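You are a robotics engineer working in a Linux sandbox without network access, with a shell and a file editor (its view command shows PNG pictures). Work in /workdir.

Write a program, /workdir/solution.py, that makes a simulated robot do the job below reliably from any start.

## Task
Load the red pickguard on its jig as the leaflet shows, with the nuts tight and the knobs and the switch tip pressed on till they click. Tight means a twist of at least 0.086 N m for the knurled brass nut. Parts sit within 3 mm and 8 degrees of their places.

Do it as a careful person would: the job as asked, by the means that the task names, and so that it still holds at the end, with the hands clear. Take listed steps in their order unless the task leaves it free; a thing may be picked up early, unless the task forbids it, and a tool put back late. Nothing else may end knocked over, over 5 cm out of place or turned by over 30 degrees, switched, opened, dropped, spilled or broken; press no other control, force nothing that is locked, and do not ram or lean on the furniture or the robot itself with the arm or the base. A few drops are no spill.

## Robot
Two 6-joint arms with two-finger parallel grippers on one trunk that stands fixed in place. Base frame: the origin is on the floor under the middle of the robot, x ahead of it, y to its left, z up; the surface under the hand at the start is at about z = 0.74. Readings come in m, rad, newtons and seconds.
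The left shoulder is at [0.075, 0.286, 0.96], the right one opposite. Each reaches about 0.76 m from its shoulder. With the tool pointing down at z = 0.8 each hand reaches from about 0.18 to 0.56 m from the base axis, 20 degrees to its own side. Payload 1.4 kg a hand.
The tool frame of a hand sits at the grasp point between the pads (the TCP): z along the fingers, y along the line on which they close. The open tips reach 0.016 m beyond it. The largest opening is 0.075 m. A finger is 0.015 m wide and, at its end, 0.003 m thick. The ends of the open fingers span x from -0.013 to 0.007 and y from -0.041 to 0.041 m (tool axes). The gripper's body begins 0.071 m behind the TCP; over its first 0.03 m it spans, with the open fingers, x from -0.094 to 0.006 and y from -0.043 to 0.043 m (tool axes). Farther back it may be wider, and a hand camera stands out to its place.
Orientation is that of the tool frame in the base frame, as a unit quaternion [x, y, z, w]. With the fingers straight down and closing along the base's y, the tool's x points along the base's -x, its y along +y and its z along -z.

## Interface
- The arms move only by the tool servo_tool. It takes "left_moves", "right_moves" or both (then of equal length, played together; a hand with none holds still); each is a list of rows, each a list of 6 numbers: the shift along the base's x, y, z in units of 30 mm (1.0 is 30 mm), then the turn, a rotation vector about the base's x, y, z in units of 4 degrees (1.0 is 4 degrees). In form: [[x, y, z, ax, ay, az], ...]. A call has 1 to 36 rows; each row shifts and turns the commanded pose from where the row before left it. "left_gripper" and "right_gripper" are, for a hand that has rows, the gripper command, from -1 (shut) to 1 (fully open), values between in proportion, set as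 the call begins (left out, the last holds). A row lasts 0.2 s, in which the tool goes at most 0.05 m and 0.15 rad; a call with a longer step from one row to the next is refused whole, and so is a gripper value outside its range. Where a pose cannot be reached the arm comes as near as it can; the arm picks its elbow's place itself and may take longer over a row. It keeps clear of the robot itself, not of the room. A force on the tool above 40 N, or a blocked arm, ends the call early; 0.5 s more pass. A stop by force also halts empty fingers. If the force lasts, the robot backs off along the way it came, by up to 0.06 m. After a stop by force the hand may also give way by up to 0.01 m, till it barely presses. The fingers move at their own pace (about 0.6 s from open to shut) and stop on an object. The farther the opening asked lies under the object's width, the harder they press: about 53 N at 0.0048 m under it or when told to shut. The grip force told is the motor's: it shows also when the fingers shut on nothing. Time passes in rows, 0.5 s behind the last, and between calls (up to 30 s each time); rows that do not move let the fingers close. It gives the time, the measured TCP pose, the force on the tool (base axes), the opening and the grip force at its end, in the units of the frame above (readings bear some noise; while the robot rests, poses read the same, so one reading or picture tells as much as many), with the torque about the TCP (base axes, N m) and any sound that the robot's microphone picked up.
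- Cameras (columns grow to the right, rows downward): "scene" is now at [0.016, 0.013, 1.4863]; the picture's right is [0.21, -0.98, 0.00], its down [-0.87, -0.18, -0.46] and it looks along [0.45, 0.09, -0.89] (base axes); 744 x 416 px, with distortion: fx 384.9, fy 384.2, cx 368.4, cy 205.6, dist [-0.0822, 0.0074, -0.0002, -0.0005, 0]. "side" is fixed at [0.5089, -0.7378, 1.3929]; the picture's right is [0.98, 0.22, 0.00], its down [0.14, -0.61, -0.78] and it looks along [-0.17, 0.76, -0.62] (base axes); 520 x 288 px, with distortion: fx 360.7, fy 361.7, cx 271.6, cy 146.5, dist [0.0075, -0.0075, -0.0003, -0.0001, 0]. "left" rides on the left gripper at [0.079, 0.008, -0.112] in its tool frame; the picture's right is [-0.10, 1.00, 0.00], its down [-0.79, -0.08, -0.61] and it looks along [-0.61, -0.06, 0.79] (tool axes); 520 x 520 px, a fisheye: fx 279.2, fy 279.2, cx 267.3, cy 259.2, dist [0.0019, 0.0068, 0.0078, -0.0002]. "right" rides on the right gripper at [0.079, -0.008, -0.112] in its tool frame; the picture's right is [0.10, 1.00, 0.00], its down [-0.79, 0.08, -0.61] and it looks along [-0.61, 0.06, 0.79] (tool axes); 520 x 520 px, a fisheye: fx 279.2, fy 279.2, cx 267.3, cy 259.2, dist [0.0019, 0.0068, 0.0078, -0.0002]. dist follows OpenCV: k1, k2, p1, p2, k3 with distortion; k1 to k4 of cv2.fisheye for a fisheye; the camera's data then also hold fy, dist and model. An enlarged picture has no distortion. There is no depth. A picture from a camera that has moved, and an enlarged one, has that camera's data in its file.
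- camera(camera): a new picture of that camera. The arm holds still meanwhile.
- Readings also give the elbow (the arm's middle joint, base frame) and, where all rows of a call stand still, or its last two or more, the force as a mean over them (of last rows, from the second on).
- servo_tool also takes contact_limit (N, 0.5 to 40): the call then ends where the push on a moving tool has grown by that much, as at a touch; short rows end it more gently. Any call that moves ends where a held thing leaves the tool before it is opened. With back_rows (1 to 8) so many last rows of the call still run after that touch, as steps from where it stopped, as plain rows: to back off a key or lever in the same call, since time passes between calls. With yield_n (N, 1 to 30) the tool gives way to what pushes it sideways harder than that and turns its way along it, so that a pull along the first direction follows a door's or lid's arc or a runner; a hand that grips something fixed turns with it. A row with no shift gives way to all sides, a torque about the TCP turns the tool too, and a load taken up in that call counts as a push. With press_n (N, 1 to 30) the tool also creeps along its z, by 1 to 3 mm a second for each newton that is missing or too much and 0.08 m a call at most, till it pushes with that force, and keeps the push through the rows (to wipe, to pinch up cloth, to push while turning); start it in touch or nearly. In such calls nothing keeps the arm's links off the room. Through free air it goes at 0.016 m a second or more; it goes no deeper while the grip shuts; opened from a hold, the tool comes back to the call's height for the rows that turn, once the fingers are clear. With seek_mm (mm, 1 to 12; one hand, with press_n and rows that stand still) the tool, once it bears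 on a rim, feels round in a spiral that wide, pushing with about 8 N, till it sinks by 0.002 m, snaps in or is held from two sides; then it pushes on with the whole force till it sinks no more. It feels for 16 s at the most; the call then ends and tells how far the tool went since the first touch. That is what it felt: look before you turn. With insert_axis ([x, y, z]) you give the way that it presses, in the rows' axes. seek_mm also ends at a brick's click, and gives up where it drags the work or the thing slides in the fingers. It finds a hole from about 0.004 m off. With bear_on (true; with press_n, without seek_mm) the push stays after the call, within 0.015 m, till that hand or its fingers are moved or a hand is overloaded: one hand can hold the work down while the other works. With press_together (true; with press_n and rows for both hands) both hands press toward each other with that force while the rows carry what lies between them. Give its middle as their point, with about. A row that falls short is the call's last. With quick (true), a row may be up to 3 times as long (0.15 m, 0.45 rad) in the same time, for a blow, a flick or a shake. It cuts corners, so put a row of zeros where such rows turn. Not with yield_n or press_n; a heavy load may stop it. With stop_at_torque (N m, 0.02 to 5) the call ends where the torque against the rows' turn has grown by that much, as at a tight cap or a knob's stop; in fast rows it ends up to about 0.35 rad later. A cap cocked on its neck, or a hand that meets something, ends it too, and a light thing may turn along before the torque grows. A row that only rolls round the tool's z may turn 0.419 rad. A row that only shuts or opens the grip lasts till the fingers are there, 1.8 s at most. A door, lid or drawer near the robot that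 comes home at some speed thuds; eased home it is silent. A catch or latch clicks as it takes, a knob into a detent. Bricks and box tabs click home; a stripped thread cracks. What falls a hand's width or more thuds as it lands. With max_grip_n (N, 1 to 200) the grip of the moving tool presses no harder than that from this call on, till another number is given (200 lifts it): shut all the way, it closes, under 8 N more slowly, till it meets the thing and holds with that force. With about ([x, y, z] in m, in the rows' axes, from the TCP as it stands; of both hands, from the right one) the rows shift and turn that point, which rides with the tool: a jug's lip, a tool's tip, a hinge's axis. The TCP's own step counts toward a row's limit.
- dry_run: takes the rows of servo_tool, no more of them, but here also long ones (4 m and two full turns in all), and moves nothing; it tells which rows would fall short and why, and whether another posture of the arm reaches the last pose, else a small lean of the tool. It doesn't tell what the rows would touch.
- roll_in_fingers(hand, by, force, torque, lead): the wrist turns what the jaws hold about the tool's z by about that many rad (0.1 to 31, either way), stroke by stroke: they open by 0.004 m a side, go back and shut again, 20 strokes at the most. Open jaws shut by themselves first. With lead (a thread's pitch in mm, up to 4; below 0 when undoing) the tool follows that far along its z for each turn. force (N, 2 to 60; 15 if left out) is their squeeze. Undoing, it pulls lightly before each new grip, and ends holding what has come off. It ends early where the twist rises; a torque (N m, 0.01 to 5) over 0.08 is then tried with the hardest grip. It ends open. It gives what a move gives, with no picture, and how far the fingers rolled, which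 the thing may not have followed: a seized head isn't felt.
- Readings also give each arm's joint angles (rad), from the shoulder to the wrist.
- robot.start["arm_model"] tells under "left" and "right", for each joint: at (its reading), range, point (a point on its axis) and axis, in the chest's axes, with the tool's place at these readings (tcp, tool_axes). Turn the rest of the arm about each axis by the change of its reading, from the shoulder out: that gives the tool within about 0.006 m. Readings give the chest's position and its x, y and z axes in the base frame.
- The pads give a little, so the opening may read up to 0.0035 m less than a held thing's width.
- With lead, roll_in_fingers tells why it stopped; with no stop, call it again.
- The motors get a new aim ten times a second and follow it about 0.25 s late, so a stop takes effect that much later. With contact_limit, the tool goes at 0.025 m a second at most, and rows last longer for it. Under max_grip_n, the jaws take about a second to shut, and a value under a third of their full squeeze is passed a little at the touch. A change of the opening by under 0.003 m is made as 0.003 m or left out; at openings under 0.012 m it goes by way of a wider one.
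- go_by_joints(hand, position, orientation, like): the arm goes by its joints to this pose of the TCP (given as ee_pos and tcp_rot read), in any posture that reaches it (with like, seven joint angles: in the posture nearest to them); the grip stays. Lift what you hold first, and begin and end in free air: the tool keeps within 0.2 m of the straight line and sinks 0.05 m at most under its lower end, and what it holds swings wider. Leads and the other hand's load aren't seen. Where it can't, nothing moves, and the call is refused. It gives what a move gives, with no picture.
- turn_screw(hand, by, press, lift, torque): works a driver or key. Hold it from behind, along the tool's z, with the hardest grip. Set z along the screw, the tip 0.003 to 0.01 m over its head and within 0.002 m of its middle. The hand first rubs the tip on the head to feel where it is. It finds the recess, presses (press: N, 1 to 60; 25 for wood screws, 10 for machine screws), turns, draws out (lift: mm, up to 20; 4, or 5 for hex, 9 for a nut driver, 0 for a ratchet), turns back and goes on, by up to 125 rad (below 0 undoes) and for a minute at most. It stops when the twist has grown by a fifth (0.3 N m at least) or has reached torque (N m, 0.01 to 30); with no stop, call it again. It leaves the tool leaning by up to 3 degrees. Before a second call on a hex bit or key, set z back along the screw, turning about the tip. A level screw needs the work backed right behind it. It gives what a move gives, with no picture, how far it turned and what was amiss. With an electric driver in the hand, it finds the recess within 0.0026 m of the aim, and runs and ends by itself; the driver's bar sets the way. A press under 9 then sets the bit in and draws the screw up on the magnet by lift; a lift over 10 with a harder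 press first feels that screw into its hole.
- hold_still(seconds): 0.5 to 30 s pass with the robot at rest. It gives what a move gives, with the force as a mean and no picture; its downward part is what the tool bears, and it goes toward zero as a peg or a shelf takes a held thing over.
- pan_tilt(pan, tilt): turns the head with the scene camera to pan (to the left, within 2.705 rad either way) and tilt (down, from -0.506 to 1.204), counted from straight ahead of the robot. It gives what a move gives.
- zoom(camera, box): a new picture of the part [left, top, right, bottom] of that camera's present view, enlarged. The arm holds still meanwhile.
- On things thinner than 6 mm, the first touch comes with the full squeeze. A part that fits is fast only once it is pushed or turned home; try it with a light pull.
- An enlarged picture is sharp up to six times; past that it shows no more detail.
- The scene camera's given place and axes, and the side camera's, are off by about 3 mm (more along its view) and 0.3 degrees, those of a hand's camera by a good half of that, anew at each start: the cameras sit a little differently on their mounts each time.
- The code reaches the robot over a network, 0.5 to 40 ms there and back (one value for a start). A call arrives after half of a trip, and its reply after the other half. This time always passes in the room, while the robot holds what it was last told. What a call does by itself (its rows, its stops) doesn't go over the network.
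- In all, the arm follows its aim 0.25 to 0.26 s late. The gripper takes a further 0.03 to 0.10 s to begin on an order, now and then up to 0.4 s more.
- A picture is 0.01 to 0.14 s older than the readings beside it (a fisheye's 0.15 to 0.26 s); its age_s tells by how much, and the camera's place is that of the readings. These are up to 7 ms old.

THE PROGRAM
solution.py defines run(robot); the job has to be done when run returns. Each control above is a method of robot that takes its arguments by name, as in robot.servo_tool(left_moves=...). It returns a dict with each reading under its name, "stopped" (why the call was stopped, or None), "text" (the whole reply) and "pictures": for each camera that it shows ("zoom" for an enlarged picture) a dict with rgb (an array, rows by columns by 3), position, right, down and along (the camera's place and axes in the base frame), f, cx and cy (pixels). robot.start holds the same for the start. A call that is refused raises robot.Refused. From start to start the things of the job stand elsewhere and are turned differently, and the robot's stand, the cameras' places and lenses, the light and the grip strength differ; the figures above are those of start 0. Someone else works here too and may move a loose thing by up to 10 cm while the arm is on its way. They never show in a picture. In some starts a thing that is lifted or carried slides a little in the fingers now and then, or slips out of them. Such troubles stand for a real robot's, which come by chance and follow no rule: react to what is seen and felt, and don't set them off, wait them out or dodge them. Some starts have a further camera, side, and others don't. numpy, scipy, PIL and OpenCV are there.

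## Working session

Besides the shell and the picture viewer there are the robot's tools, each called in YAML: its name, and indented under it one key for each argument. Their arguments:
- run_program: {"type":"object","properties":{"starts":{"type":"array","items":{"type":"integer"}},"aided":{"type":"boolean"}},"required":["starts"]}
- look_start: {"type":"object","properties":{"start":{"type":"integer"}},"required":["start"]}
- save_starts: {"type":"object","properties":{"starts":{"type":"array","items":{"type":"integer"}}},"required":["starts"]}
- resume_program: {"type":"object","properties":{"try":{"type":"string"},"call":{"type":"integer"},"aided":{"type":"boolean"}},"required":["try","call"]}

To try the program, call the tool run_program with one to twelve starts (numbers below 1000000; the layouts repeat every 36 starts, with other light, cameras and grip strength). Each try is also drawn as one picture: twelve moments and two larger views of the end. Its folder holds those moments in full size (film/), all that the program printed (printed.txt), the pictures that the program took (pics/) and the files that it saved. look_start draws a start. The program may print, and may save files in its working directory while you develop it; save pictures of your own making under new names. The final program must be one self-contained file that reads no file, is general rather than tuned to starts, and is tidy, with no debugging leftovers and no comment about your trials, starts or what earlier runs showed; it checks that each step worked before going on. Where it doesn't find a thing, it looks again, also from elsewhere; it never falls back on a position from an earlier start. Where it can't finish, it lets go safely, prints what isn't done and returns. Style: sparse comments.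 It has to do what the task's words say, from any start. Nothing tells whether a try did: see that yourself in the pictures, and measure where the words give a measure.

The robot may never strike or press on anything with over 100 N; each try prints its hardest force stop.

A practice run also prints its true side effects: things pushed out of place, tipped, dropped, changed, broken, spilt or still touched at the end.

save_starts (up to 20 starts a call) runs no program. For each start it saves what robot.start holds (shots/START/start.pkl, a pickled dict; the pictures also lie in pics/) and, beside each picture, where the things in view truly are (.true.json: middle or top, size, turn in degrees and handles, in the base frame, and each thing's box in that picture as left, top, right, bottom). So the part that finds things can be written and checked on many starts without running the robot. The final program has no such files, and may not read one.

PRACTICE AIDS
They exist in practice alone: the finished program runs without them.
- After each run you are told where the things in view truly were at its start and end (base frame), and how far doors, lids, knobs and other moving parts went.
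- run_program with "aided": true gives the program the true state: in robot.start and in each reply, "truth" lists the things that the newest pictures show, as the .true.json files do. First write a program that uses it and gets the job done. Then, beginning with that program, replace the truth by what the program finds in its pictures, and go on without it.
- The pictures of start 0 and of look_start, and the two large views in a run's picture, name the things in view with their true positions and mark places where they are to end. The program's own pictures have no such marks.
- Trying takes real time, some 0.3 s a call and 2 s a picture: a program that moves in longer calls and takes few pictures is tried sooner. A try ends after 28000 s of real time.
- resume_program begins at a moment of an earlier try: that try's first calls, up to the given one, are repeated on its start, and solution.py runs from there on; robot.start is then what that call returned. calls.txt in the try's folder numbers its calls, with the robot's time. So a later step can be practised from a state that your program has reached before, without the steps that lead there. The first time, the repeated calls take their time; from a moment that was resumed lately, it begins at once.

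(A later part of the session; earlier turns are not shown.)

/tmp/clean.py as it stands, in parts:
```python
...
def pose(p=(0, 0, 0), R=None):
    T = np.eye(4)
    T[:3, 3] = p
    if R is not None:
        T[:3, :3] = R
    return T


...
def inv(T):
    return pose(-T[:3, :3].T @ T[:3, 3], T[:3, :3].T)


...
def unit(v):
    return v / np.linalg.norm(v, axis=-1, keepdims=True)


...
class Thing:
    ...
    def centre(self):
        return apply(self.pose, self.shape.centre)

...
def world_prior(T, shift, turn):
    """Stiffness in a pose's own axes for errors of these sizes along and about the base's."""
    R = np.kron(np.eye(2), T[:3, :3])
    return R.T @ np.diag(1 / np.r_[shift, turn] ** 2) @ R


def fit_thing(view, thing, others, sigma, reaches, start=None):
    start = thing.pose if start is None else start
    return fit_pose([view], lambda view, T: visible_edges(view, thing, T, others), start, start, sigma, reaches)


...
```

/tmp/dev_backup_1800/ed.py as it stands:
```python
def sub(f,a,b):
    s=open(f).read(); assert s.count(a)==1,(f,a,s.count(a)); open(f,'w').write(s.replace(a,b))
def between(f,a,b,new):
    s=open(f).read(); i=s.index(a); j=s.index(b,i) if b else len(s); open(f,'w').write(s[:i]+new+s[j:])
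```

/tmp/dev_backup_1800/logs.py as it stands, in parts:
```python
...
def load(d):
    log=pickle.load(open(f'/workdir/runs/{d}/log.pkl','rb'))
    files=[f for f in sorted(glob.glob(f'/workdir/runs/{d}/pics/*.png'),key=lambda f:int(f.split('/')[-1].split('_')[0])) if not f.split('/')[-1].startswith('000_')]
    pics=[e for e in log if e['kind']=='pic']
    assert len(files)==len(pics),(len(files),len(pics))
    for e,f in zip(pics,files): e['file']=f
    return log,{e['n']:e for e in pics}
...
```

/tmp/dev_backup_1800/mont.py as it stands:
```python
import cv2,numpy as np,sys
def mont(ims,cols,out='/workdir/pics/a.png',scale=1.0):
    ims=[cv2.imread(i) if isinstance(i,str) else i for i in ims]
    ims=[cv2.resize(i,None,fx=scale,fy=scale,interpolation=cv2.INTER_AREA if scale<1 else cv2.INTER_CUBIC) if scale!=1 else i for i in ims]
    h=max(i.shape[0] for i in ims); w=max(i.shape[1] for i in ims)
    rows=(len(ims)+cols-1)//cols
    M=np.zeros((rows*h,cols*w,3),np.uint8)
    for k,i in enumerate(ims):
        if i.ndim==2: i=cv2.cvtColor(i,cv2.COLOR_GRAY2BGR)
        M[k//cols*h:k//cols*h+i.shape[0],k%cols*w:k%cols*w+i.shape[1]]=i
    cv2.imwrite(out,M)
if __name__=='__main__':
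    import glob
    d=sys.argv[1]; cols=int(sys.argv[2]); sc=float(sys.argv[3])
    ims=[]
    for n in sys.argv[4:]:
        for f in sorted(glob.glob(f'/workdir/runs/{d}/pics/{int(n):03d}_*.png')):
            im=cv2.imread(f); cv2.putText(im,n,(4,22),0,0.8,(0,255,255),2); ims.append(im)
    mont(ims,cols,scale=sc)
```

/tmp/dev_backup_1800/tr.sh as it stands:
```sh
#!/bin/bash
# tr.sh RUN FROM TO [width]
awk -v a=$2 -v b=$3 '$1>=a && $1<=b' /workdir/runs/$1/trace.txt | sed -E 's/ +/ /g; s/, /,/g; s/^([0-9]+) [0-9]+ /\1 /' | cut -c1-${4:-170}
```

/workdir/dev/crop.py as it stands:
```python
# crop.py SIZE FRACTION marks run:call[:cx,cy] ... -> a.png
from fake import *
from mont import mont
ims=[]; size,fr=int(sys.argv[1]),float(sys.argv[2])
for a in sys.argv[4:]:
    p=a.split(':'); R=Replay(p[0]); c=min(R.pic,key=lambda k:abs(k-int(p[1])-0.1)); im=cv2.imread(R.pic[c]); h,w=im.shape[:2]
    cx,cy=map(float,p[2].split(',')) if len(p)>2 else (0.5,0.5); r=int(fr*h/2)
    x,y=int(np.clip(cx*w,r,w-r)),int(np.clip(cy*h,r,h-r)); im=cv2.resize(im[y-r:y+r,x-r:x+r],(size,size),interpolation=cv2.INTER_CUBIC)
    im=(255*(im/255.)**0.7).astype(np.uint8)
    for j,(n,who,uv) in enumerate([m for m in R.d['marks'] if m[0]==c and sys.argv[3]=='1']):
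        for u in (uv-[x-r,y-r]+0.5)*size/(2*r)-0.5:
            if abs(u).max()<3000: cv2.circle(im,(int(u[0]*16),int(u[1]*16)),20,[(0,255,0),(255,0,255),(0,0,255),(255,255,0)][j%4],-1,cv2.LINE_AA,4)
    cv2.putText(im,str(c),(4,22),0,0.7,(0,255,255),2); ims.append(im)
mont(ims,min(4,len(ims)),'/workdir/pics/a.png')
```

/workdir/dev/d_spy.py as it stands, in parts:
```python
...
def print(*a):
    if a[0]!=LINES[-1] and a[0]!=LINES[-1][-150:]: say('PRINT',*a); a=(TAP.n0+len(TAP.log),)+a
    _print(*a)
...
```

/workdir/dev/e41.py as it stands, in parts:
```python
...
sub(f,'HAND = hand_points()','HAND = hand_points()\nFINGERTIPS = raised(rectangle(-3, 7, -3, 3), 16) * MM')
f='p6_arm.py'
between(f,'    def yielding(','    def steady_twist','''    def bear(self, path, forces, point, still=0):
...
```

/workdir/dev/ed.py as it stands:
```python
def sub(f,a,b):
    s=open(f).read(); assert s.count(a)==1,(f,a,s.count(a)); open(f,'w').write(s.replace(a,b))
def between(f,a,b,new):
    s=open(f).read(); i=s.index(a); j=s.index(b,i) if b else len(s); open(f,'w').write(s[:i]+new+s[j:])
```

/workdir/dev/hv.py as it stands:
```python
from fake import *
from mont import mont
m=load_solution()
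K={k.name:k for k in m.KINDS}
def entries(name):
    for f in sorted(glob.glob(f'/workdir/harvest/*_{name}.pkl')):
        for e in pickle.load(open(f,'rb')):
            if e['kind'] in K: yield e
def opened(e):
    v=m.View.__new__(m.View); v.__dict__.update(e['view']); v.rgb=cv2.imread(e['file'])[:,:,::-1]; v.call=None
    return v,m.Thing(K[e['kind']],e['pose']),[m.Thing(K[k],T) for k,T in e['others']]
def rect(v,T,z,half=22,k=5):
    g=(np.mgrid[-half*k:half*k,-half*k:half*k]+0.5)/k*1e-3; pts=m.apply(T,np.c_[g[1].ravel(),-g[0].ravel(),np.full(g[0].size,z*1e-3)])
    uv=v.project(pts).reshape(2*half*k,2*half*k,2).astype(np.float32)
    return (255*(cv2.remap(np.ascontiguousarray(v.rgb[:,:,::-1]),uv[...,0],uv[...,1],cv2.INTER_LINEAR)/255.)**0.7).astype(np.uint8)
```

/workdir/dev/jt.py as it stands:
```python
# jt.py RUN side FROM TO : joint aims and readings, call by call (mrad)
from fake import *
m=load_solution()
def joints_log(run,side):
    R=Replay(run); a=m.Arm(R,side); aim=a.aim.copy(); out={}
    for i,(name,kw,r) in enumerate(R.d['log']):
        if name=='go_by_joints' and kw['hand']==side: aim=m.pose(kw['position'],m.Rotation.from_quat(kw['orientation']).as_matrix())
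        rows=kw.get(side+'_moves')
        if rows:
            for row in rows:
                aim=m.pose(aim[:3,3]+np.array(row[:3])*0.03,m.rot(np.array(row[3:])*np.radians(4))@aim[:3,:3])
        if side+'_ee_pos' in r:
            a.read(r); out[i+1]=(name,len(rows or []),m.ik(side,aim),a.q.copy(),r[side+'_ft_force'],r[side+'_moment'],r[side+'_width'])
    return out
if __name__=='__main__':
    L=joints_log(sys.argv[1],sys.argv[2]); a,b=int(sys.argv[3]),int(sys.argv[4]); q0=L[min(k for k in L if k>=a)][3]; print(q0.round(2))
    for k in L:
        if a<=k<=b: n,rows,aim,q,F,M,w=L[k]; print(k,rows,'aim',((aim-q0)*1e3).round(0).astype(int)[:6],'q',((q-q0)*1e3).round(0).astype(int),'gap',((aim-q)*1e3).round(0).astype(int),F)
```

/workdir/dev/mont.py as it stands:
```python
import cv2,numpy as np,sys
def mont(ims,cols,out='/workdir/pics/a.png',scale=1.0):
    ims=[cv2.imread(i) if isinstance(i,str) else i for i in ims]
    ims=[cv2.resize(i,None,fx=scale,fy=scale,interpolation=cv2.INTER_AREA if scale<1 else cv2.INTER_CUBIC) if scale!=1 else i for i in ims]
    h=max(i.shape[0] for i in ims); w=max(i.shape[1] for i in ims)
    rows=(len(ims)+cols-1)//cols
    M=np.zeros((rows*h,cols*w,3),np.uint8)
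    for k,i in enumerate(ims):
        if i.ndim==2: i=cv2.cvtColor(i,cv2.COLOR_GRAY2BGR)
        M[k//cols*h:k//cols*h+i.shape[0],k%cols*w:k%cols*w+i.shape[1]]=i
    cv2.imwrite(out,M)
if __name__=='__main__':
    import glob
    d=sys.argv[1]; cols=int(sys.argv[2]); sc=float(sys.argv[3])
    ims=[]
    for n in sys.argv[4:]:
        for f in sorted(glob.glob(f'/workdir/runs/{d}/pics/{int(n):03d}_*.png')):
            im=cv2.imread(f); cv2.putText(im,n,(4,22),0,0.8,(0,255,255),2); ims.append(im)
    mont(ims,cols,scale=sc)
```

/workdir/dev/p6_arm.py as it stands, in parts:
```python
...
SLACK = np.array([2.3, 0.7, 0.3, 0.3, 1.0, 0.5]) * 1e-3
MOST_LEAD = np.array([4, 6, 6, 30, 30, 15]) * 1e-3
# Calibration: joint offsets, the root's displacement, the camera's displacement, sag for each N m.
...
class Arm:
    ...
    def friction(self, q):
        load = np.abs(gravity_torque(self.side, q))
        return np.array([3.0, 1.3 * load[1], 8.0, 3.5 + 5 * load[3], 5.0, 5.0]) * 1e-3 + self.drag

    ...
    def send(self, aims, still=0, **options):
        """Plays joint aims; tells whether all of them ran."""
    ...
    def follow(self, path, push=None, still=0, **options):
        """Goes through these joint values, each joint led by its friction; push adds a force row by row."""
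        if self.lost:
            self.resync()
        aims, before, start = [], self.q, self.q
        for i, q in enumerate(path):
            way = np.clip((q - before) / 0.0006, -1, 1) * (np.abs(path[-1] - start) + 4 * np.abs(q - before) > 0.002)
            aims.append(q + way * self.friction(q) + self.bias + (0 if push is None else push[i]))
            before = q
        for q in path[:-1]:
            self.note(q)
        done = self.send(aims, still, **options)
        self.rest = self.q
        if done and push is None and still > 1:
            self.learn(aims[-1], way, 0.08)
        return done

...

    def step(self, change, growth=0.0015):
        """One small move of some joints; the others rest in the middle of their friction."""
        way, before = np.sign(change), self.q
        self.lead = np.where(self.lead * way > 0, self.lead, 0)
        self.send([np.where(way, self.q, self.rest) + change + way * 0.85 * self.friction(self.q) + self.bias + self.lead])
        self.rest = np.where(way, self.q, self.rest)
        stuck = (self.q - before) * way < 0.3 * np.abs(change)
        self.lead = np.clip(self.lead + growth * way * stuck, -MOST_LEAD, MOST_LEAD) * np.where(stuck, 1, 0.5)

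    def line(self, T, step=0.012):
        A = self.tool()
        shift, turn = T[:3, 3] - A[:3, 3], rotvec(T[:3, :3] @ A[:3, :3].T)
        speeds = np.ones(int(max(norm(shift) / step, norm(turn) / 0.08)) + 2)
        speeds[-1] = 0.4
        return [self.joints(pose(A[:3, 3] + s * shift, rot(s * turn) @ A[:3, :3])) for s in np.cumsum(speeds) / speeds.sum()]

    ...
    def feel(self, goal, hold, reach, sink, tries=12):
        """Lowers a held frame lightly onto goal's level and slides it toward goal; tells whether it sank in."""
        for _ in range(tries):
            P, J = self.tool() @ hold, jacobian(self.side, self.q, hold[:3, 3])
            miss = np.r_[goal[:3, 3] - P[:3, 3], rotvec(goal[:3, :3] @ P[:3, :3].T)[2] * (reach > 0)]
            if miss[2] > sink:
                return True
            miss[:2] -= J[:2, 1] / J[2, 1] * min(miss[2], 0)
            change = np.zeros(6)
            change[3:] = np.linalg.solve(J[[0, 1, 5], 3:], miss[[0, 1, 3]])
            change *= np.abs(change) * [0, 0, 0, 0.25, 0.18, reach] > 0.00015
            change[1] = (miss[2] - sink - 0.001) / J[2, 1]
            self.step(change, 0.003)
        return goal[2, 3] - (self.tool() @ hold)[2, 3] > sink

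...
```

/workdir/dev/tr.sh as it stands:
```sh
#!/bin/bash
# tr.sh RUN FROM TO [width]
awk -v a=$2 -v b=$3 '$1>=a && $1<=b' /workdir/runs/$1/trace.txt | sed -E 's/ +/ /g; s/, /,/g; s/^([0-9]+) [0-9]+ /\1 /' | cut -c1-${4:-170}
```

```bash
cd /workdir/dev; python - <<'E'
from ed import *
between('p6_arm.py','    def step(','    def line(','''    def step(self, change, gain=0.45):
        """One small move of some joints, led further the longer they fall short; the others rest amid their friction."""
        way, before = np.sign(change), self.q
        self.send([np.where(way, self.q, self.rest) + change + way * 0.9 * self.friction(self.q) + self.bias + self.lead])
        self.rest = np.where(way, self.q, self.rest)
        short = np.abs(way) * np.clip(change - (self.q - before), -0.006, 0.006)
        self.lead = np.clip(self.lead + gain * short, -MOST_LEAD, MOST_LEAD)

''')
sub('p6_arm.py','self.step(change, 0.003)','self.step(change, 0.9)')
sub('p6_arm.py','MOST_LEAD = np.array([4, 6, 6,','MOST_LEAD = np.array([4, 8, 6,')
sub('p6_arm.py','''        done = self.send(aims, still, **options)
        self.rest = self.q
''','''        done = self.send(aims, still, **options)
        self.rest, self.lead = self.q, np.zeros(6)
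''')
E
./tr.sh 036_start48 849 1150 100 | grep -E "swing|steady|FAILED|tighten|grip|feel|descend" | awk '/swing/{printf "%s:%s/%s(%s) ", $1,$5,$7,$9; next} /grip/{printf "[%s] ",$4; next} {print ""; print}' | cut -c1-700
```

```text
[14.0] 
878 feel True -0.3,-0.6,-1.8 -0.5,-0.9,-3.0 [-0.7,0.1,0.7]

879 descend (1) f 0.0 above 0.6 z 15.6 F [-0.2,0.4,0.6] 

886 feel False -0.4,-0.5,4.1 0.5,-0.1,-0.7 0.2,-0.5,-0.6 0.6,-0.0,-0.6 0.0,-0.6,-0.8 0.2,-0.2,-0.8 [
887:-3.43/0.01(13.6) [24.8] 
896 fit tighten sup 0.40 n 64 [0.0,-0.1,-0.7] [0.0,0.0,0.0]
[14.0] 899:-4.13/0.01(14.0) [26.8] 902:4.12/0.02(26.8) 
906 fit tighten sup 0.43 n 64 [0.1,0.2,-0.3] [-0.0,-0.0,-0.0]
[14.4] 914:-4.13/0.02(14.4) [26.4] 917:4.13/-0.02(26.4) [14.4] 924:-4.13/0.07(14.4) [26.4] 927:4.12/0.00(26.4) 
931 fit tighten sup 0.40 n 64 [-0.0,0.0,0.6] [-0.0,0.0,-0.0]
[14.0] 935:-4.13/0.02(14.0) [26.8] 938:4.13/0.01(26.8) [14.0] 943:-4.13/0.04(14.0) [26.8] 946:4.13/0.01(26.8) 
949 fit tighten sup 0.42 n 65 [0.1,0.0,-0.9] [0.0,0.0,-0.0]
[14.4] 953:-0.41/0.03(14.4) 954:-0.41/0.03(14.4) 955:-0.41/0.03(14.4) 956:-0.41/0.05(14.4) 957:-0.41/0.00(14.4) 958:-0.41/0.02(14.4) 959:-0.41/0.04(14.4) 960:-0.41/0.02(14.4) 961:-0.41/0.01(14.4) 962:-0.41/0.05(14.4) [26.4] 965:4.13/-0.03(26.4) [14.4] 970:-0.41/0.03(14.4) 971:-0.41/-0.01(14.4) 972:-0.41/0.04(14.4) 973:-0.41/-0.01(14.4) 974:-0.41/0.03(14.4) 975:-0.41/0.02(14.4) 976:-0.41/0.00(14.4) 977:-0.41/0.01(14.4) 978:-0.41/0.05(14.4) 979:-0.41/0.04(14.4) [26.4] 982:4.12/-0.02(26.4) 
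985 fit tighten sup 0.44 n 64 [-0.0,-0.1,-0.5] [0.0,0.0,0.0]
[14.0] 987:-0.41/0.03(14.0) 988:-0.41/0.08(14.0) 989:-0.41/0.01(14.0) 990:-0.41/0.06(14.0) 991:-0.41/0.03(14.0) 992:-0.41/0.01(14.0) 993:-0.41/0.05(14.0) 994:-0.41/0.03(14.0) 995:-0.41/0.02(14.0) 996:-0.41/0.06(14.0) [26.8] 999:4.12/-0.04(26.8) [14.4] 1003:-0.41/0.01(14.4) 1004:-0.41/0.03(14.4) 1005:-0.41/0.05(14.4) 1006:-0.41/0.02(14.4) 1007:-0.41/0.02(14.4) 1008:-0.41/0.02(14.4) 1009:-0.41/0.02(14.4) 1010:-0.41/0.02(14.4) 1011:-0.41/0.03(14.4) 1012:-0.41/0.03(14.4) [27.2] 1015:4.13/-0.01(27.2) 
1018 fit tighten sup 0.41 n 64 [-0.0,-0.0,0.6] [0.0,0.0,-0.0]
[14.8] 1020:-0.41/0.04(14.8) 1021:-0.41/0.02(14.8) 1022:-0.41/0.00(14.8) 1023:-0.41/0.04(14.8) 1024:-0.41/0.04(14.8) 1025:-0.41/0.00(14.8) 1026:-0.41/0.03(14.8) 1027:-0.41/0.04(14.8) 1028:-0.41/0.02(14.8) 1029:-0.41/0.04(14.8) [26.8] 1032:4.13/0.00(26.8) [14.4] 1038:-0.41/0.03(14.4) 1039:-0.41/-0.01(14.4) 1040:-0.41/0.01(14.4) 1041:-0.41/0.00(14.4) 1042:-0.41/-0.02(14.4) 1043:-0.41/0.03(14.4) 1044:-0.41/-0.01(14.4) 1045:-0.41/-0.02(14.4) 1046:-0.41/0.01(14.4) 1047:-0.41/0.03(14.4) [27.2] 1050:4.13/-0.01(27.2) 
1053 fit tighten sup 0.44 n 64 [-0.0,-0.2,-0.6] [0.0,0.0,0.0]
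[13.6] 1058:-0.41/0.05(13.6) 1059:-0.41/0.05(13.6) 1060:-0.41/-0.02(13.6) 1061:-0.41/0.06(13.6) 1062:-0.41/0.08(13.6) 1063:-0.41/0.03(13.6) 1064:-0.41/0.01(13.6) 1065:-0.41/0.01(13.6) 1066:-0.41/0.04(13.6) 1067:-0.41/0.02(13.6) [26.8] 1070:4.13/-0.05(26.8) [14.4] 1078:-0.41/0.00(14.4) 1079:-0.41/0.02(14.4) 1080:-0.41/0.01(14.4) 1081:-0.41/0.03(14.0) 1082:-0.41/0.02(14.0) 1083:-0.41/0.04(14.0) 1084:-0.41/0.00(14.0) 1085:-0.41/-0.03(14.0) 1086:-0.41/0.04(14.0) 1087:-0.41/0.05(14.0) [27.2] 1090:4.12/-0.01(27.2) 
1092 fit tighten sup 0.39 n 64 [-0.0,-0.1,1.0] [0.0,0.0,0.0]
[14.4] 1094:-0.41/-0.01(14.4) 1095:-0.41/0.04(14.4) 1096:-0.41/0.03(14.4) 1097:-0.41/0.03(14.4) 1098:-0.41/0.01(14.4) 1099:-0.41/0.05(14.4) 1100:-0.41/0.00(14.4) 1101:-0.41/0.04(14.4) 1102:-0.41/0.03(14.4) 1103:-0.41/0.04(14.4) [26.4] 1106:4.12/0.02(26.4) [14.4] 1108:-0.41/0.00(14.4) 1109:-0.41/0.03(14.4) 1110:-0.41/0.01(14.4) 1111:-0.41/0.03(14.4) 1112:-0.41/0.00(14.4) 1113:-0.41/-0.04(14.4) 1114:-0.41/0.00(14.4) 1115:-0.41/0.05(14.4) 1116:-0.41/0.01(14.4) 1117:-0.41/0.05(14.4) [27.2] 1120:4.12/-0.03(27.2) 
1126 fit tighten sup 0.37 n 65 [-0.0,-0.2,-0.0] [0.0,0.0,0.0]
[13.6] 1134:-0.41/0.02(13.6) 1135:-0.41/0.02(13.6) 1136:-0.41/0.01(13.6) 1137:-0.41/0.05(13.6) 1138:-0.41/0.03(13.6) 1139:-0.41/0.04(13.6) 1140:-0.41/0.02(13.6) 1141:-0.41/-0.01(13.6) 1142:-0.41/0.03(13.6) 1143:-0.41/0.01(13.6) [26.8] 1146:4.12/0.00(26.8) 
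1146 FAILED Failed('the nut does not get tight')
[37.6] 
```

```bash
cd /workdir/dev; python crop.py 400 0.5 0 036_start48:853 036_start48:858 036_start48:880 036_start48:896 036_start48:1126 036_start48:1149 036_start48:1500 036_start48:1730; ./tr.sh 036_start48 849 896 130 | grep -v "fit fit_m" | head -40; python jt.py 036_start48 right 897 899
```

```text
849 sight (1) 
849 fit check_seated sup 0.59 n 64 [0.1,-0.2,0.8] [-0.2,0.3,-0.0]
849 fit refit sup 0.58 n 63 [0.2,-0.2,0.0] [0.0,0.0,-0.0]
849 check_seated (1) SEATED nut [0.2,-0.2,-4.9] [-0.0,0.0,-134.3]
849 STEP 13 nut
849 PICK nut right [288.2,-189.3,740.0] w 15.0 lean -0 final
852 fit match sup 0.56 n 76 [0.2,0.7,1.3] [-0.1,-0.0,-0.4]
852 fit match sup 0.56 n 76 [-0.6,0.6,1.2] [-0.1,-0.0,-0.4]
853 move (1) [-0.8,-0.4,-0.2] [-0.0,-0.1,-0.2]
854 move (1) [0.7,0.0,0.3] [-0.0,0.0,-0.1]
854 settle (0) err 0.7 at [0.7,0.0,0.3] [-0.0,0.0,-0.1]
855 grip (1) 14.0
856 move (1) [0.0,0.3,-0.8] [0.0,-0.1,0.1]
857 fit see_held sup 0.57 n 49 [-0.4,-0.6,0.2] [-0.6,0.1,0.0]
860 move (1) [0.7,0.4,0.6] [0.1,-0.0,-0.2]
861 fit see_held sup 0.46 n 49 [-0.1,0.1,0.0] [-0.0,-0.2,0.0]
861 fit refit sup 0.43 n 43 [0.1,-0.2,-0.0] [0.0,0.0,0.0]
861 sight (1) part-point [-0.1,0.0,10.4] 4.8
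867 settle (6) err 1.2 at [-0.2,0.5,3.3] [-0.3,0.0,-0.1]
869 fit see_held sup 0.43 n 49 [0.0,-0.3,-0.1] [0.1,0.0,-0.0]
869 fit refit sup 0.46 n 29 [-0.2,-0.0,0.0] [-0.0,-0.0,0.0]
869 sight (2) part-point [0.4,0.4,3.1] 4.8
876 settle (7) err 0.3 at [0.3,0.3,1.5] [-0.3,-0.2,0.7]
878 feel True -0.3,-0.6,-1.8 -0.5,-0.9,-3.0 [-0.7,0.1,0.7]
879 descend (1) f 0.0 above 0.6 z 15.6 F [-0.2,0.4,0.6] 
880 fit see_held sup 0.35 n 44 [-0.2,0.1,0.1] [0.0,-0.1,-0.0]
880 sight (1) part-point [-0.7,-0.8,-12.1] 4.7
886 feel False -0.4,-0.5,4.1 0.5,-0.1,-0.7 0.2,-0.5,-0.6 0.6,-0.0,-0.6 0.0,-0.6,-0.8 0.2,-0.2,-0.8 [-1.0,0.2,0.7]
887 swing (1) True -3.43 twist 0.01 w 13.6 [0.4,-0.7,-0.1] [-0.1,-0.2,0.2]
889 grip (1) 24.8
890 move (1) [-0.9,-0.2,-0.1] [-0.0,0.0,0.1]
893 move (1) [0.4,-0.1,0.3] [-0.0,0.0,-0.0]
894 settle (1) err 0.8 at [-0.2,-0.8,-0.2] [-0.3,0.3,-0.0]
896 sight (2) 
896 fit tighten sup 0.40 n 64 [0.0,-0.1,-0.7] [0.0,0.0,0.0]
[0.9 0.6 1.8 0.8 0.1 2. ]
897 1 aim [  2 -14  -1  -3  -5  -4] q [0 0 0 0 0 0] gap [  2 -14  -1  -3  -5  -4] [-1.4, 0.6, -0.6]
898 1 aim [  2 -14  -1  -3  -5  -4] q [ 2 -1  1 -2  0  0] gap [  0 -13  -1  -1  -5  -4] [-0.6, 0.1, -1.0]
899 31 aim [ -206    14     9     0   -22 -3933] q [ -207    11    -8    -6    -4 -3921] gap [  1   3  16   6 -18 -12] [0.0, 1.4, 4.3]
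```

View /workdir/pics/a.png

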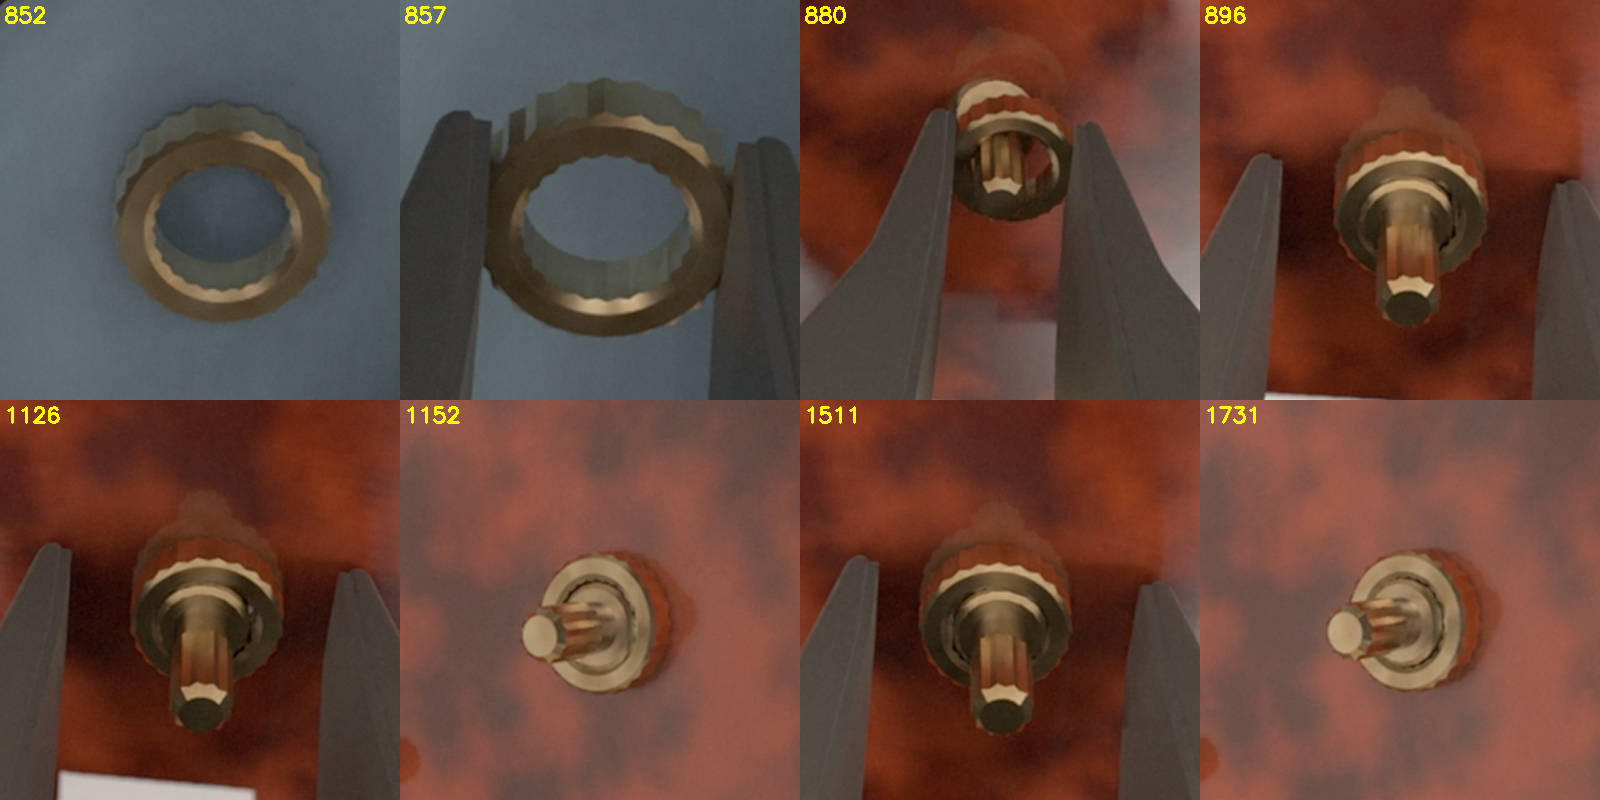

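```bash
cd /workdir; ls shots | tr '\n' ' '; python - <<'E'
import json,glob
for s in (12,1,3):
    f=sorted(glob.glob(f'/workdir/shots/{s}/pics/*scene*.true.json'))[0]; d=json.load(open(f))
    d=d if isinstance(d,list) else d.get('things',d)
    for t in d:
        if 'nut' in json.dumps(t)[:60]: print(s,json.dumps(t)[:260])
E
cd dev; grep -E "^ *[0-9]+ [0-9]+ +fit tighten" ../runs/036_start*/trace.txt | awk '{k=substr($1,18,2); if($2-l>60||k!=pk) printf "\n%s: ",k; pk=k; l=$2; gsub(/\]/,"",$11); printf "%s/%s ",$6,$11}' | cut -c1-200
```

```text
0 1 10 11 12 13 14 15 16 17 2 3 4 5 6 7 8 9 12 {"name": "knurled brass nut", "centre": [0.307, -0.269, 0.742], "size": [0.015, 0.015, 0.005], "yaw": 135.0, "tilt": 0, "foot_top_z": [0.74, 0.745], "box": [506, 248, 513, 256]}
12 {"name": "knurled brass nut", "centre": [0.24, 0.08, 0.742], "size": [0.015, 0.015, 0.005], "yaw": -55.0, "tilt": 0, "foot_top_z": [0.74, 0.745], "box": [344, 259, 351, 267]}
12 {"name": "knurled brass nut", "centre": [0.288, -0.188, 0.742], "size": [0.015, 0.015, 0.005], "yaw": 21.0, "tilt": 180, "foot_top_z": [0.74, 0.745], "box": [469, 252, 477, 260]}
1 {"name": "knurled brass nut", "centre": [0.281, -0.168, 0.756], "size": [0.015, 0.015, 0.005], "yaw": 115.0, "tilt": 0, "foot_top_z": [0.754, 0.759], "box": [477, 269, 485, 277]}
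1 {"name": "knurled brass nut", "centre": [0.449, -0.142, 0.742], "size": [0.015, 0.015, 0.005], "yaw": -27.0, "tilt": 0, "foot_top_z": [0.74, 0.745], "box": [469, 196, 476, 204]}
1 {"name": "knurled brass nut", "centre": [0.237, -0.003, 0.742], "size": [0.015, 0.015, 0.005], "yaw": -95.0, "tilt": 0, "foot_top_z": [0.74, 0.745], "box": [391, 277, 399, 285]}
3 {"name": "knurled brass nut", "centre": [0.344, -0.091, 0.742], "size": [0.015, 0.015, 0.005], "yaw": 167.0, "tilt": 0, "foot_top_z": [0.74, 0.745]}
3 {"name": "knurled brass nut", "centre": [0.432, -0.107, 0.742], "size": [0.015, 0.015, 0.005], "yaw": 127.0, "tilt": 0, "foot_top_z": [0.74, 0.745]}

37: 0.60/-0.2 0.62/-0.2 0.64/-0.6 0.66/-0.8 0.63/-0.8 
37: 0.52/-0.1 0.50/-0.9 0.57/-0.9 0.53/-1.2 0.56/-0.8 0.34/0.4 0.37/-0.6 0.38/0.0 0.37/0.0 
37: 0.63/0.4 0.55/-0.6 0.54/-1.2 0.57/-1.0 0.52/-1.1 
42: 0.59/-0.1 0.59/-0.5 0.59/-0.9 0.58/-1.0 0.58/-0.6 0.65/-0.7 
42: 0.51/-0.8 0.50/-0.4 0.48/-0.9 0.53/-1.0 0.48/-0.8 
42: 0.58/-0.7 0.51/-0.3 0.55/-1.5 0.58/-0.1 0.48/-1.3 
42: 0.54/-0.5 
44: 0.55/-0.4 0.60/-0.5 0.64/-0.4 0.65/-0.7 0.66/-0.6 0.63/-0.6 0.57/-1.0 
44: 0.63/-0.2 0.68/-0.1 0.60/-0.9 0.61/-1.0 0.59/-0.7 0.62/-1.1 
44: 0.57/-0.5 0.60/-0.5 0.60/-0.7 0.59/-0.6 0.61/-1.0 0.59/-0.8 
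47: 0.46/-0.5 0.46/-0.6 0.49/-0.6 0.49/-1.0 0.49/-0.5 
47: 0.50/-0.8 0.55/0.1 0.57/-0.9 0.55/-1.0 0.57/-0.7 0.60/-0.7 
47: 0.56/-0.2 0.53/-0.8 0.56/-0.8 0.57/-0.1 0.58/-2.3 
48: 0.53/-0.4 0.57/0.1 0.58/-0.8 0.53/-1.4 0.57/-0.6 
48: 0.40/-0.7 0.43/-0.3 0.40/0.6 0.42/-0.9 0.44/-0.5 0.41/0.6 0.44/-0.6 0.39/1.0 0.37/-0.0 0.53/0.5 0.57/1.8 0.59/-0.3 0.59/0.4 0.53/-0.3 0.62/0.5 0.61/-0.1 0.63/-0.1 0.64/0.1 0.41/0.4 0.50/0.1 0.41/-
51: 0.66/0.1 0.63/-0.6 0.73/-0.9 0.66/-1.3 0.69/-1.3 0.71/-0.5 0.65/-0.9 0.67/-0.9 0.55/-1.6 0.72/1.2 0.70/-0.0 
52: 0.56/-0.1 0.64/-0.0 0.64/-0.5 0.65/-1.0 0.64/-0.6 0.62/-1.1 
52: 0.56/-0.3 0.53/-0.7 0.54/-0.6 0.52/-1.0 0.48/-0.7 0.57/-1.1 
52: 0.59/0.3 0.60/-0.6 0.58/-1.0 0.58/-1.5 0.57/-1.0 
53: 0.48/-0.7 0.50/-0.3 0.44/-0.8 0.47/-1.0 0.46/-1.1 
53: 0.45/-0.7 
53: 0.52/-1.6 0.54/0.6 0.55/-0.8 0.57/-0.9 0.55/-0.8 
53: 0.44/-1.0 0.50/0.1 0.51/-0.8 0.48/-0.8 0.50/-0.8 0.55/-0.7 
```

```bash
cd /workdir/dev; ./tr.sh 036_start36 268 420 330 | grep -v "fit \|survey\|look_round" | head -60; for a in 42:1860 44:1348 47:2093 47:2108 48:549; do echo "== $a"; ./tr.sh 036_start${a%:*} $((${a#*:}-1)) ${a#*:} 330 | grep -v "fit "; done
```

```text
269 feel True -0.6,-0.7,-1.2 0.2,0.2,-1.6 -0.8,-1.1,-3.2 [-0.8,0.1,0.0]
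270 descend (1) f 1.5 above 0.7 z -5.3 F [-0.7,-1.0,3.3] 
271 sight (1) part-point [-0.2,-0.6,-15.1] 0.3
273 grip (1) 28.6
274 move (1) [-0.2,0.6,-0.5] [0.0,-0.0,0.1]
275 sight (1) 
275 check_seated (1) SEATED cover [-0.2,-0.2,-0.0] [-0.0,0.0,-0.0]
275 STEP 7 pot
275 PICK pot right [186.3,-277.3,740.0] w 9.5 lean -22 final
278 move (1) [-0.7,-1.2,-0.5] [-0.3,0.2,-0.0]
279 move (1) [0.1,0.3,1.3] [-0.0,0.1,-0.1]
280 settle (1) err 0.7 at [0.5,0.5,0.7] [0.0,-0.0,-0.1]
281 grip (1) 0.0
281 FAILED Failed('the fingers did not close on the pot')
281 PRINT Trouble: the fingers did not close on the pot
284 grip (1) 10.9
285 move (1) [2.1,0.9,0.0] [0.1,0.0,0.3]
296 STEP 7 pot
298 inspect (2) pot [173.4,-285.4,738.2] 59
300 inspect (2) pot [388.6,-78.3,738.7] 94
300 PICK pot right [388.6,-78.3,738.7] w 9.5 lean 12 final
303 move (1) [-1.3,-0.6,-0.4] [-0.0,0.3,0.4]
304 move (1) [0.4,-0.4,0.7] [-0.1,-0.2,-0.0]
304 settle (0) err 0.6 at [0.4,-0.4,0.7] [-0.1,-0.2,-0.0]
305 grip (1) 8.2
306 move (1) [-0.2,0.4,-0.1] [-0.1,0.1,0.1]
310 move (1) [-0.6,-0.4,-0.4] [0.0,-0.0,-0.0]
311 sight (1) part-point [-0.2,-1.8,8.1] -0.2
317 settle (6) err 0.4 at [1.0,0.9,3.7] [1.0,-0.1,-0.4]
319 sight (2) part-point [0.5,0.9,3.8] 0.3
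322 settle (3) err 0.2 at [0.5,0.9,1.9] [0.8,0.2,0.0]
325 feel True -0.1,0.0,-1.2 -0.3,0.0,-1.2 0.1,-0.2,-2.2 [0.5,0.3,0.0]
326 descend (1) f 1.5 above 5.4 z -3.6 F [-0.5,-0.3,6.5] 
327 sight (1) part-point [-0.0,0.1,-2.4] 0.4
328 move (1) [-1.1,-0.8,-2.3] [-0.4,0.1,0.2]
329 settle (1) err 0.5 at [0.5,1.3,2.2] [0.0,-0.2,0.2]
331 sight (2) part-point [0.3,1.5,1.8] 0.8
339 settle (8) err 0.7 at [0.8,1.0,1.3] [0.1,0.2,0.1]
344 feel True -0.5,-0.7,-1.7 -0.7,-0.8,-1.9 -0.7,-0.7,-1.9 -0.6,-0.6,-2.0 -0.6,-0.6,-2.1 [-0.5,0.6,0.1]
345 descend (1) f 1.5 above -1.5 z -10.5 F [-0.8,-1.5,2.3] 
346 sight (1) part-point [-1.8,1.7,-10.0] 1.0
348 grip (1) 19.0
349 move (1) [-0.5,-0.5,-1.4] [-0.2,0.0,0.1]
350 sight (1) 
350 check_seated (1) SEATED pot [-0.1,-0.5,-0.0] [0.0,0.0,0.2]
350 STEP 8 pot
350 PICK pot right [406.8,-262.5,740.0] w 9.5 lean -0 final
354 move (1) [0.2,0.2,1.0] [0.0,0.2,0.1]
355 move (1) [0.6,0.1,0.8] [0.0,0.2,0.0]
355 settle (0) err 0.6 at [0.6,0.1,0.8] [0.0,0.2,0.0]
356 grip (1) 8.2
357 move (1) [1.1,0.0,0.2] [0.0,0.1,0.2]
359 ! servo_tool stopped in row 7 (right hand): the held thing left the tool; the commanded pose is now the measured one
359 FAILED Failed('the right arm was stopped on its way')
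359 PRINT Trouble: the right arm was stopped on its way
362 grip (1) 10.9
363 move (1) [0.3,0.5,-0.4] [0.0,0.1,0.2]
374 STEP 8 pot
377 inspect (3) pot [414.2,-242.4,739.3] -136
377 PICK pot right [414.2,-242.4,739.3] w 9.5 lean -0 final
== 42:1860
1859 move (1) [1.1,-0.8,0.6] [0.1,-0.1,0.0]
1860 ! servo_tool stopped in row 36 (left hand): the held thing left the tool; the commanded pose is now the measured one
1860 PRINT Trouble: the left arm was stopped on its way
== 44:1348
1348 ! servo_tool heard: thud | stopped in row 15 (right hand): the held thing left the tool; the commanded pose is now the measured one
1348 FAILED Failed('the right arm was stopped on its way')
1348 PRINT Trouble: the right arm was stopped on its way
== 47:2093
2092 inspect (2) switch tip [234.4,294.3,740.4] -155
2092 PICK switch tip left [234.4,294.3,740.4] w 11.8 lean 12 final
2093 ! servo_tool left hand out of reach,approached as far as the arm can: row 21 (row 21: the arm would meet the robot's body; short by 0.006 m and 0.0 rad)
2093 FAILED Failed('the left arm was stopped on its way')
2093 PRINT Trouble: the left arm was stopped on its way
== 47:2108
2107 inspect (2) switch tip [234.9,294.5,740.4] -102
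2107 PICK switch tip left [234.9,294.5,740.4] w 11.8 lean -0 final
2108 ! servo_tool left hand out of reach,approached as far as the arm can: row 25 (row 25: the arm would meet the robot's body; short by 0.007 m and 0.0 rad)
2108 FAILED Failed('the left arm was stopped on its way')
2108 PRINT Trouble: the left arm was stopped on its way
== 48:549
548 move (1) [0.4,-0.2,0.7] [-0.1,0.1,0.2]
549 ! servo_tool stopped in row 9 (right hand): the held thing left the tool; the commanded pose is now the measured one
549 PRINT Trouble: the right arm was stopped on its way
```

```bash
cd /workdir/dev; ./tr.sh 036_start36 405 510 250 | grep -E "PICK|!|FAILED|SEATED"; python crop.py 400 1 1 036_start36:277 036_start36:298 036_start36:418 036_start36:504; python jt.py 036_start36 right 276 281 | cut -c1-150;  python jt.py 036_start47 left 2090 2093 | cut -c1-150
```

```text
419 ! servo_tool right hand out of reach,approached as far as the arm can: row 14 (row 14: the arm would meet the robot's body; short by 0.004 m and 0.0 rad)
419 FAILED Failed('the right arm was stopped on its way')
437 ! servo_tool right hand out of reach,approached as far as the arm can: row 14 (row 14: the arm would meet the robot's body; short by 0.003 m and 0.0 rad)
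437 FAILED Failed('the right arm was stopped on its way')
455 ! servo_tool right hand out of reach,approached as far as the arm can: row 14 (row 14: the arm would meet the robot's body; short by 0.005 m and 0.0 rad)
455 FAILED Failed('the right arm was stopped on its way')
473 ! servo_tool right hand out of reach,approached as far as the arm can: row 14 (row 14: the arm would meet the robot's body; short by 0.006 m and 0.0 rad)
473 FAILED Failed('the right arm was stopped on its way')
490 FAILED Failed('there is no clear way for the right arm')
505 ! servo_tool right hand out of reach,approached as far as the arm can: row 14 (row 14: the arm would meet the robot's body; short by 0.007 m and 0.0 rad)
505 FAILED Failed('the right arm was stopped on its way')
[ 0.3  0.4  2.4  0.8 -0.   0.1]
276 25 aim [-1  3  2 -1  8  1] q [0 0 0 0 0 0] gap [-1  3  2 -1  8  1] [0.6, -0.7, 1.2]
278 5 aim [  76   89   32 -129  -35   89] q [  71   87   31 -125  -32   82] gap [ 4  2  1 -4 -3  7] [-0.8, -1.1, 0.0]
279 2 aim [  76  105   26 -146  -20   82] q [  74   96   28 -134  -25   79] gap [  2  10  -2 -13   5   2] [1.4, -0.1, 0.2]
280 1 aim [  73  108   22 -141  -25   82] q [  72   97   28 -137  -25   79] gap [ 1 11 -6 -4  0  3] [-0.3, 0.3, 0.5]
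281 1 aim [  73  108   22 -141  -25   82] q [  70   97   27 -135  -25   79] gap [ 2 11 -5 -6 -1  3] [-0.7, 0.0, -0.3]
[ 0.1  0.3  2.1  1.  -0.1  0.1]
2091 6 aim [ -3 -11  -7   8   3  -6] q [0 0 0 0 0 0] gap [ -3 -11  -7   8   3  -6] [-0.7, 0.5, -1.5]
2093 24 aim [-116 -479  708 -528  268 1346] q [-115 -497  675 -478  265 1349] gap [  0  18  33 -50   3  -3] [1.1, -0.6, -0.2]
```

View /workdir/pics/a.png

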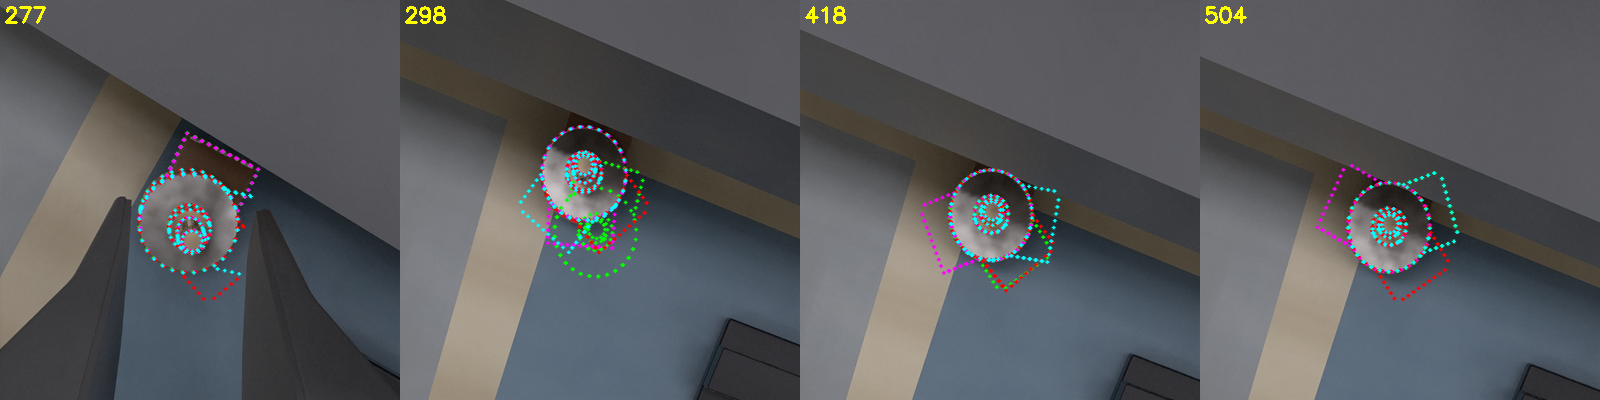

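```bash
cd /workdir/dev; cat > t52.py <<'E'
from hv import *
np.set_printoptions(precision=1,suppress=True,linewidth=200)
for e in entries(sys.argv[1]):
    if e['who'] in('see_loose','held'):
        v,t,o=opened(e); f=m.fit_thing(v,t,o,m.world_prior(t.pose,[0.01]*3,[0.008,0.008,0.1]),(8,5,3,2.5,2.5))
        f0=m.fit_thing(v,t,o,m.world_prior(t.pose,[0.0001]*3,[0.008,0.008,0.1]),(2.5,))
        ray=m.unit(t.centre()-v.T[:3,3]); sd=np.sqrt(ray@t.pose[:3,:3]@np.linalg.inv(f.info+np.diag([1e4]*3+[1e4,1e4,100]))[:3,:3]@t.pose[:3,:3].T@ray)
        print(('\n%s %4d'%(e['run'][-2:],e['call']) if e['who']=='see_loose' else '   held'),t.pose[:3,3]*1e3 if e['who']=='see_loose' else '','ray %+.1f sd %.1f sup %.2f>%.2f'%((f.pose-t.pose)[:3,3]@ray*1e3,sd*1e3,f0.support,f.support),end='')
E
python t52.py pot | grep -v "^52 13[123]"
```

```text
Traceback (most recent call last):
  File "/workdir/dev/t52.py", line 5, in <module>
    v,t,o=opened(e); f=m.fit_thing(v,t,o,m.world_prior(t.pose,[0.01]*3,[0.008,0.008,0.1]),(8,5,3,2.5,2.5))
                       ~~~~~~~~~~~^^^^^^^^^^^^^^^^^^^^^^^^^^^^^^^^^^^^^^^^^^^^^^^^^^^^^^^^^^^^^^^^^^^^^^^^
  File "/workdir/solution.py", line 708, in fit_thing
    return fit_pose([view], lambda view, T: visible_edges(view, thing, T, others), start, start, sigma, reaches)
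  File "/workdir/solution.py", line 2136, in fit_pose
    say('   fit', who, 'sup %.2f n %d' % (f.support, f.count), dd(prior, f.pose))
    ~~~^^^^^^^^^^^^^^^^^^^^^^^^^^^^^^^^^^^^^^^^^^^^^^^^^^^^^^^^^^^^^^^^^^^^^^^^^^
  File "/workdir/solution.py", line 2126, in say
    LINES.append('%d %.0f ' % (TAP.n0 + len(TAP.log), TAP.t) + ' '.join(str(x) for x in a))
                               ^^^^^^
AttributeError: 'NoneType' object has no attribute 'n0'
```

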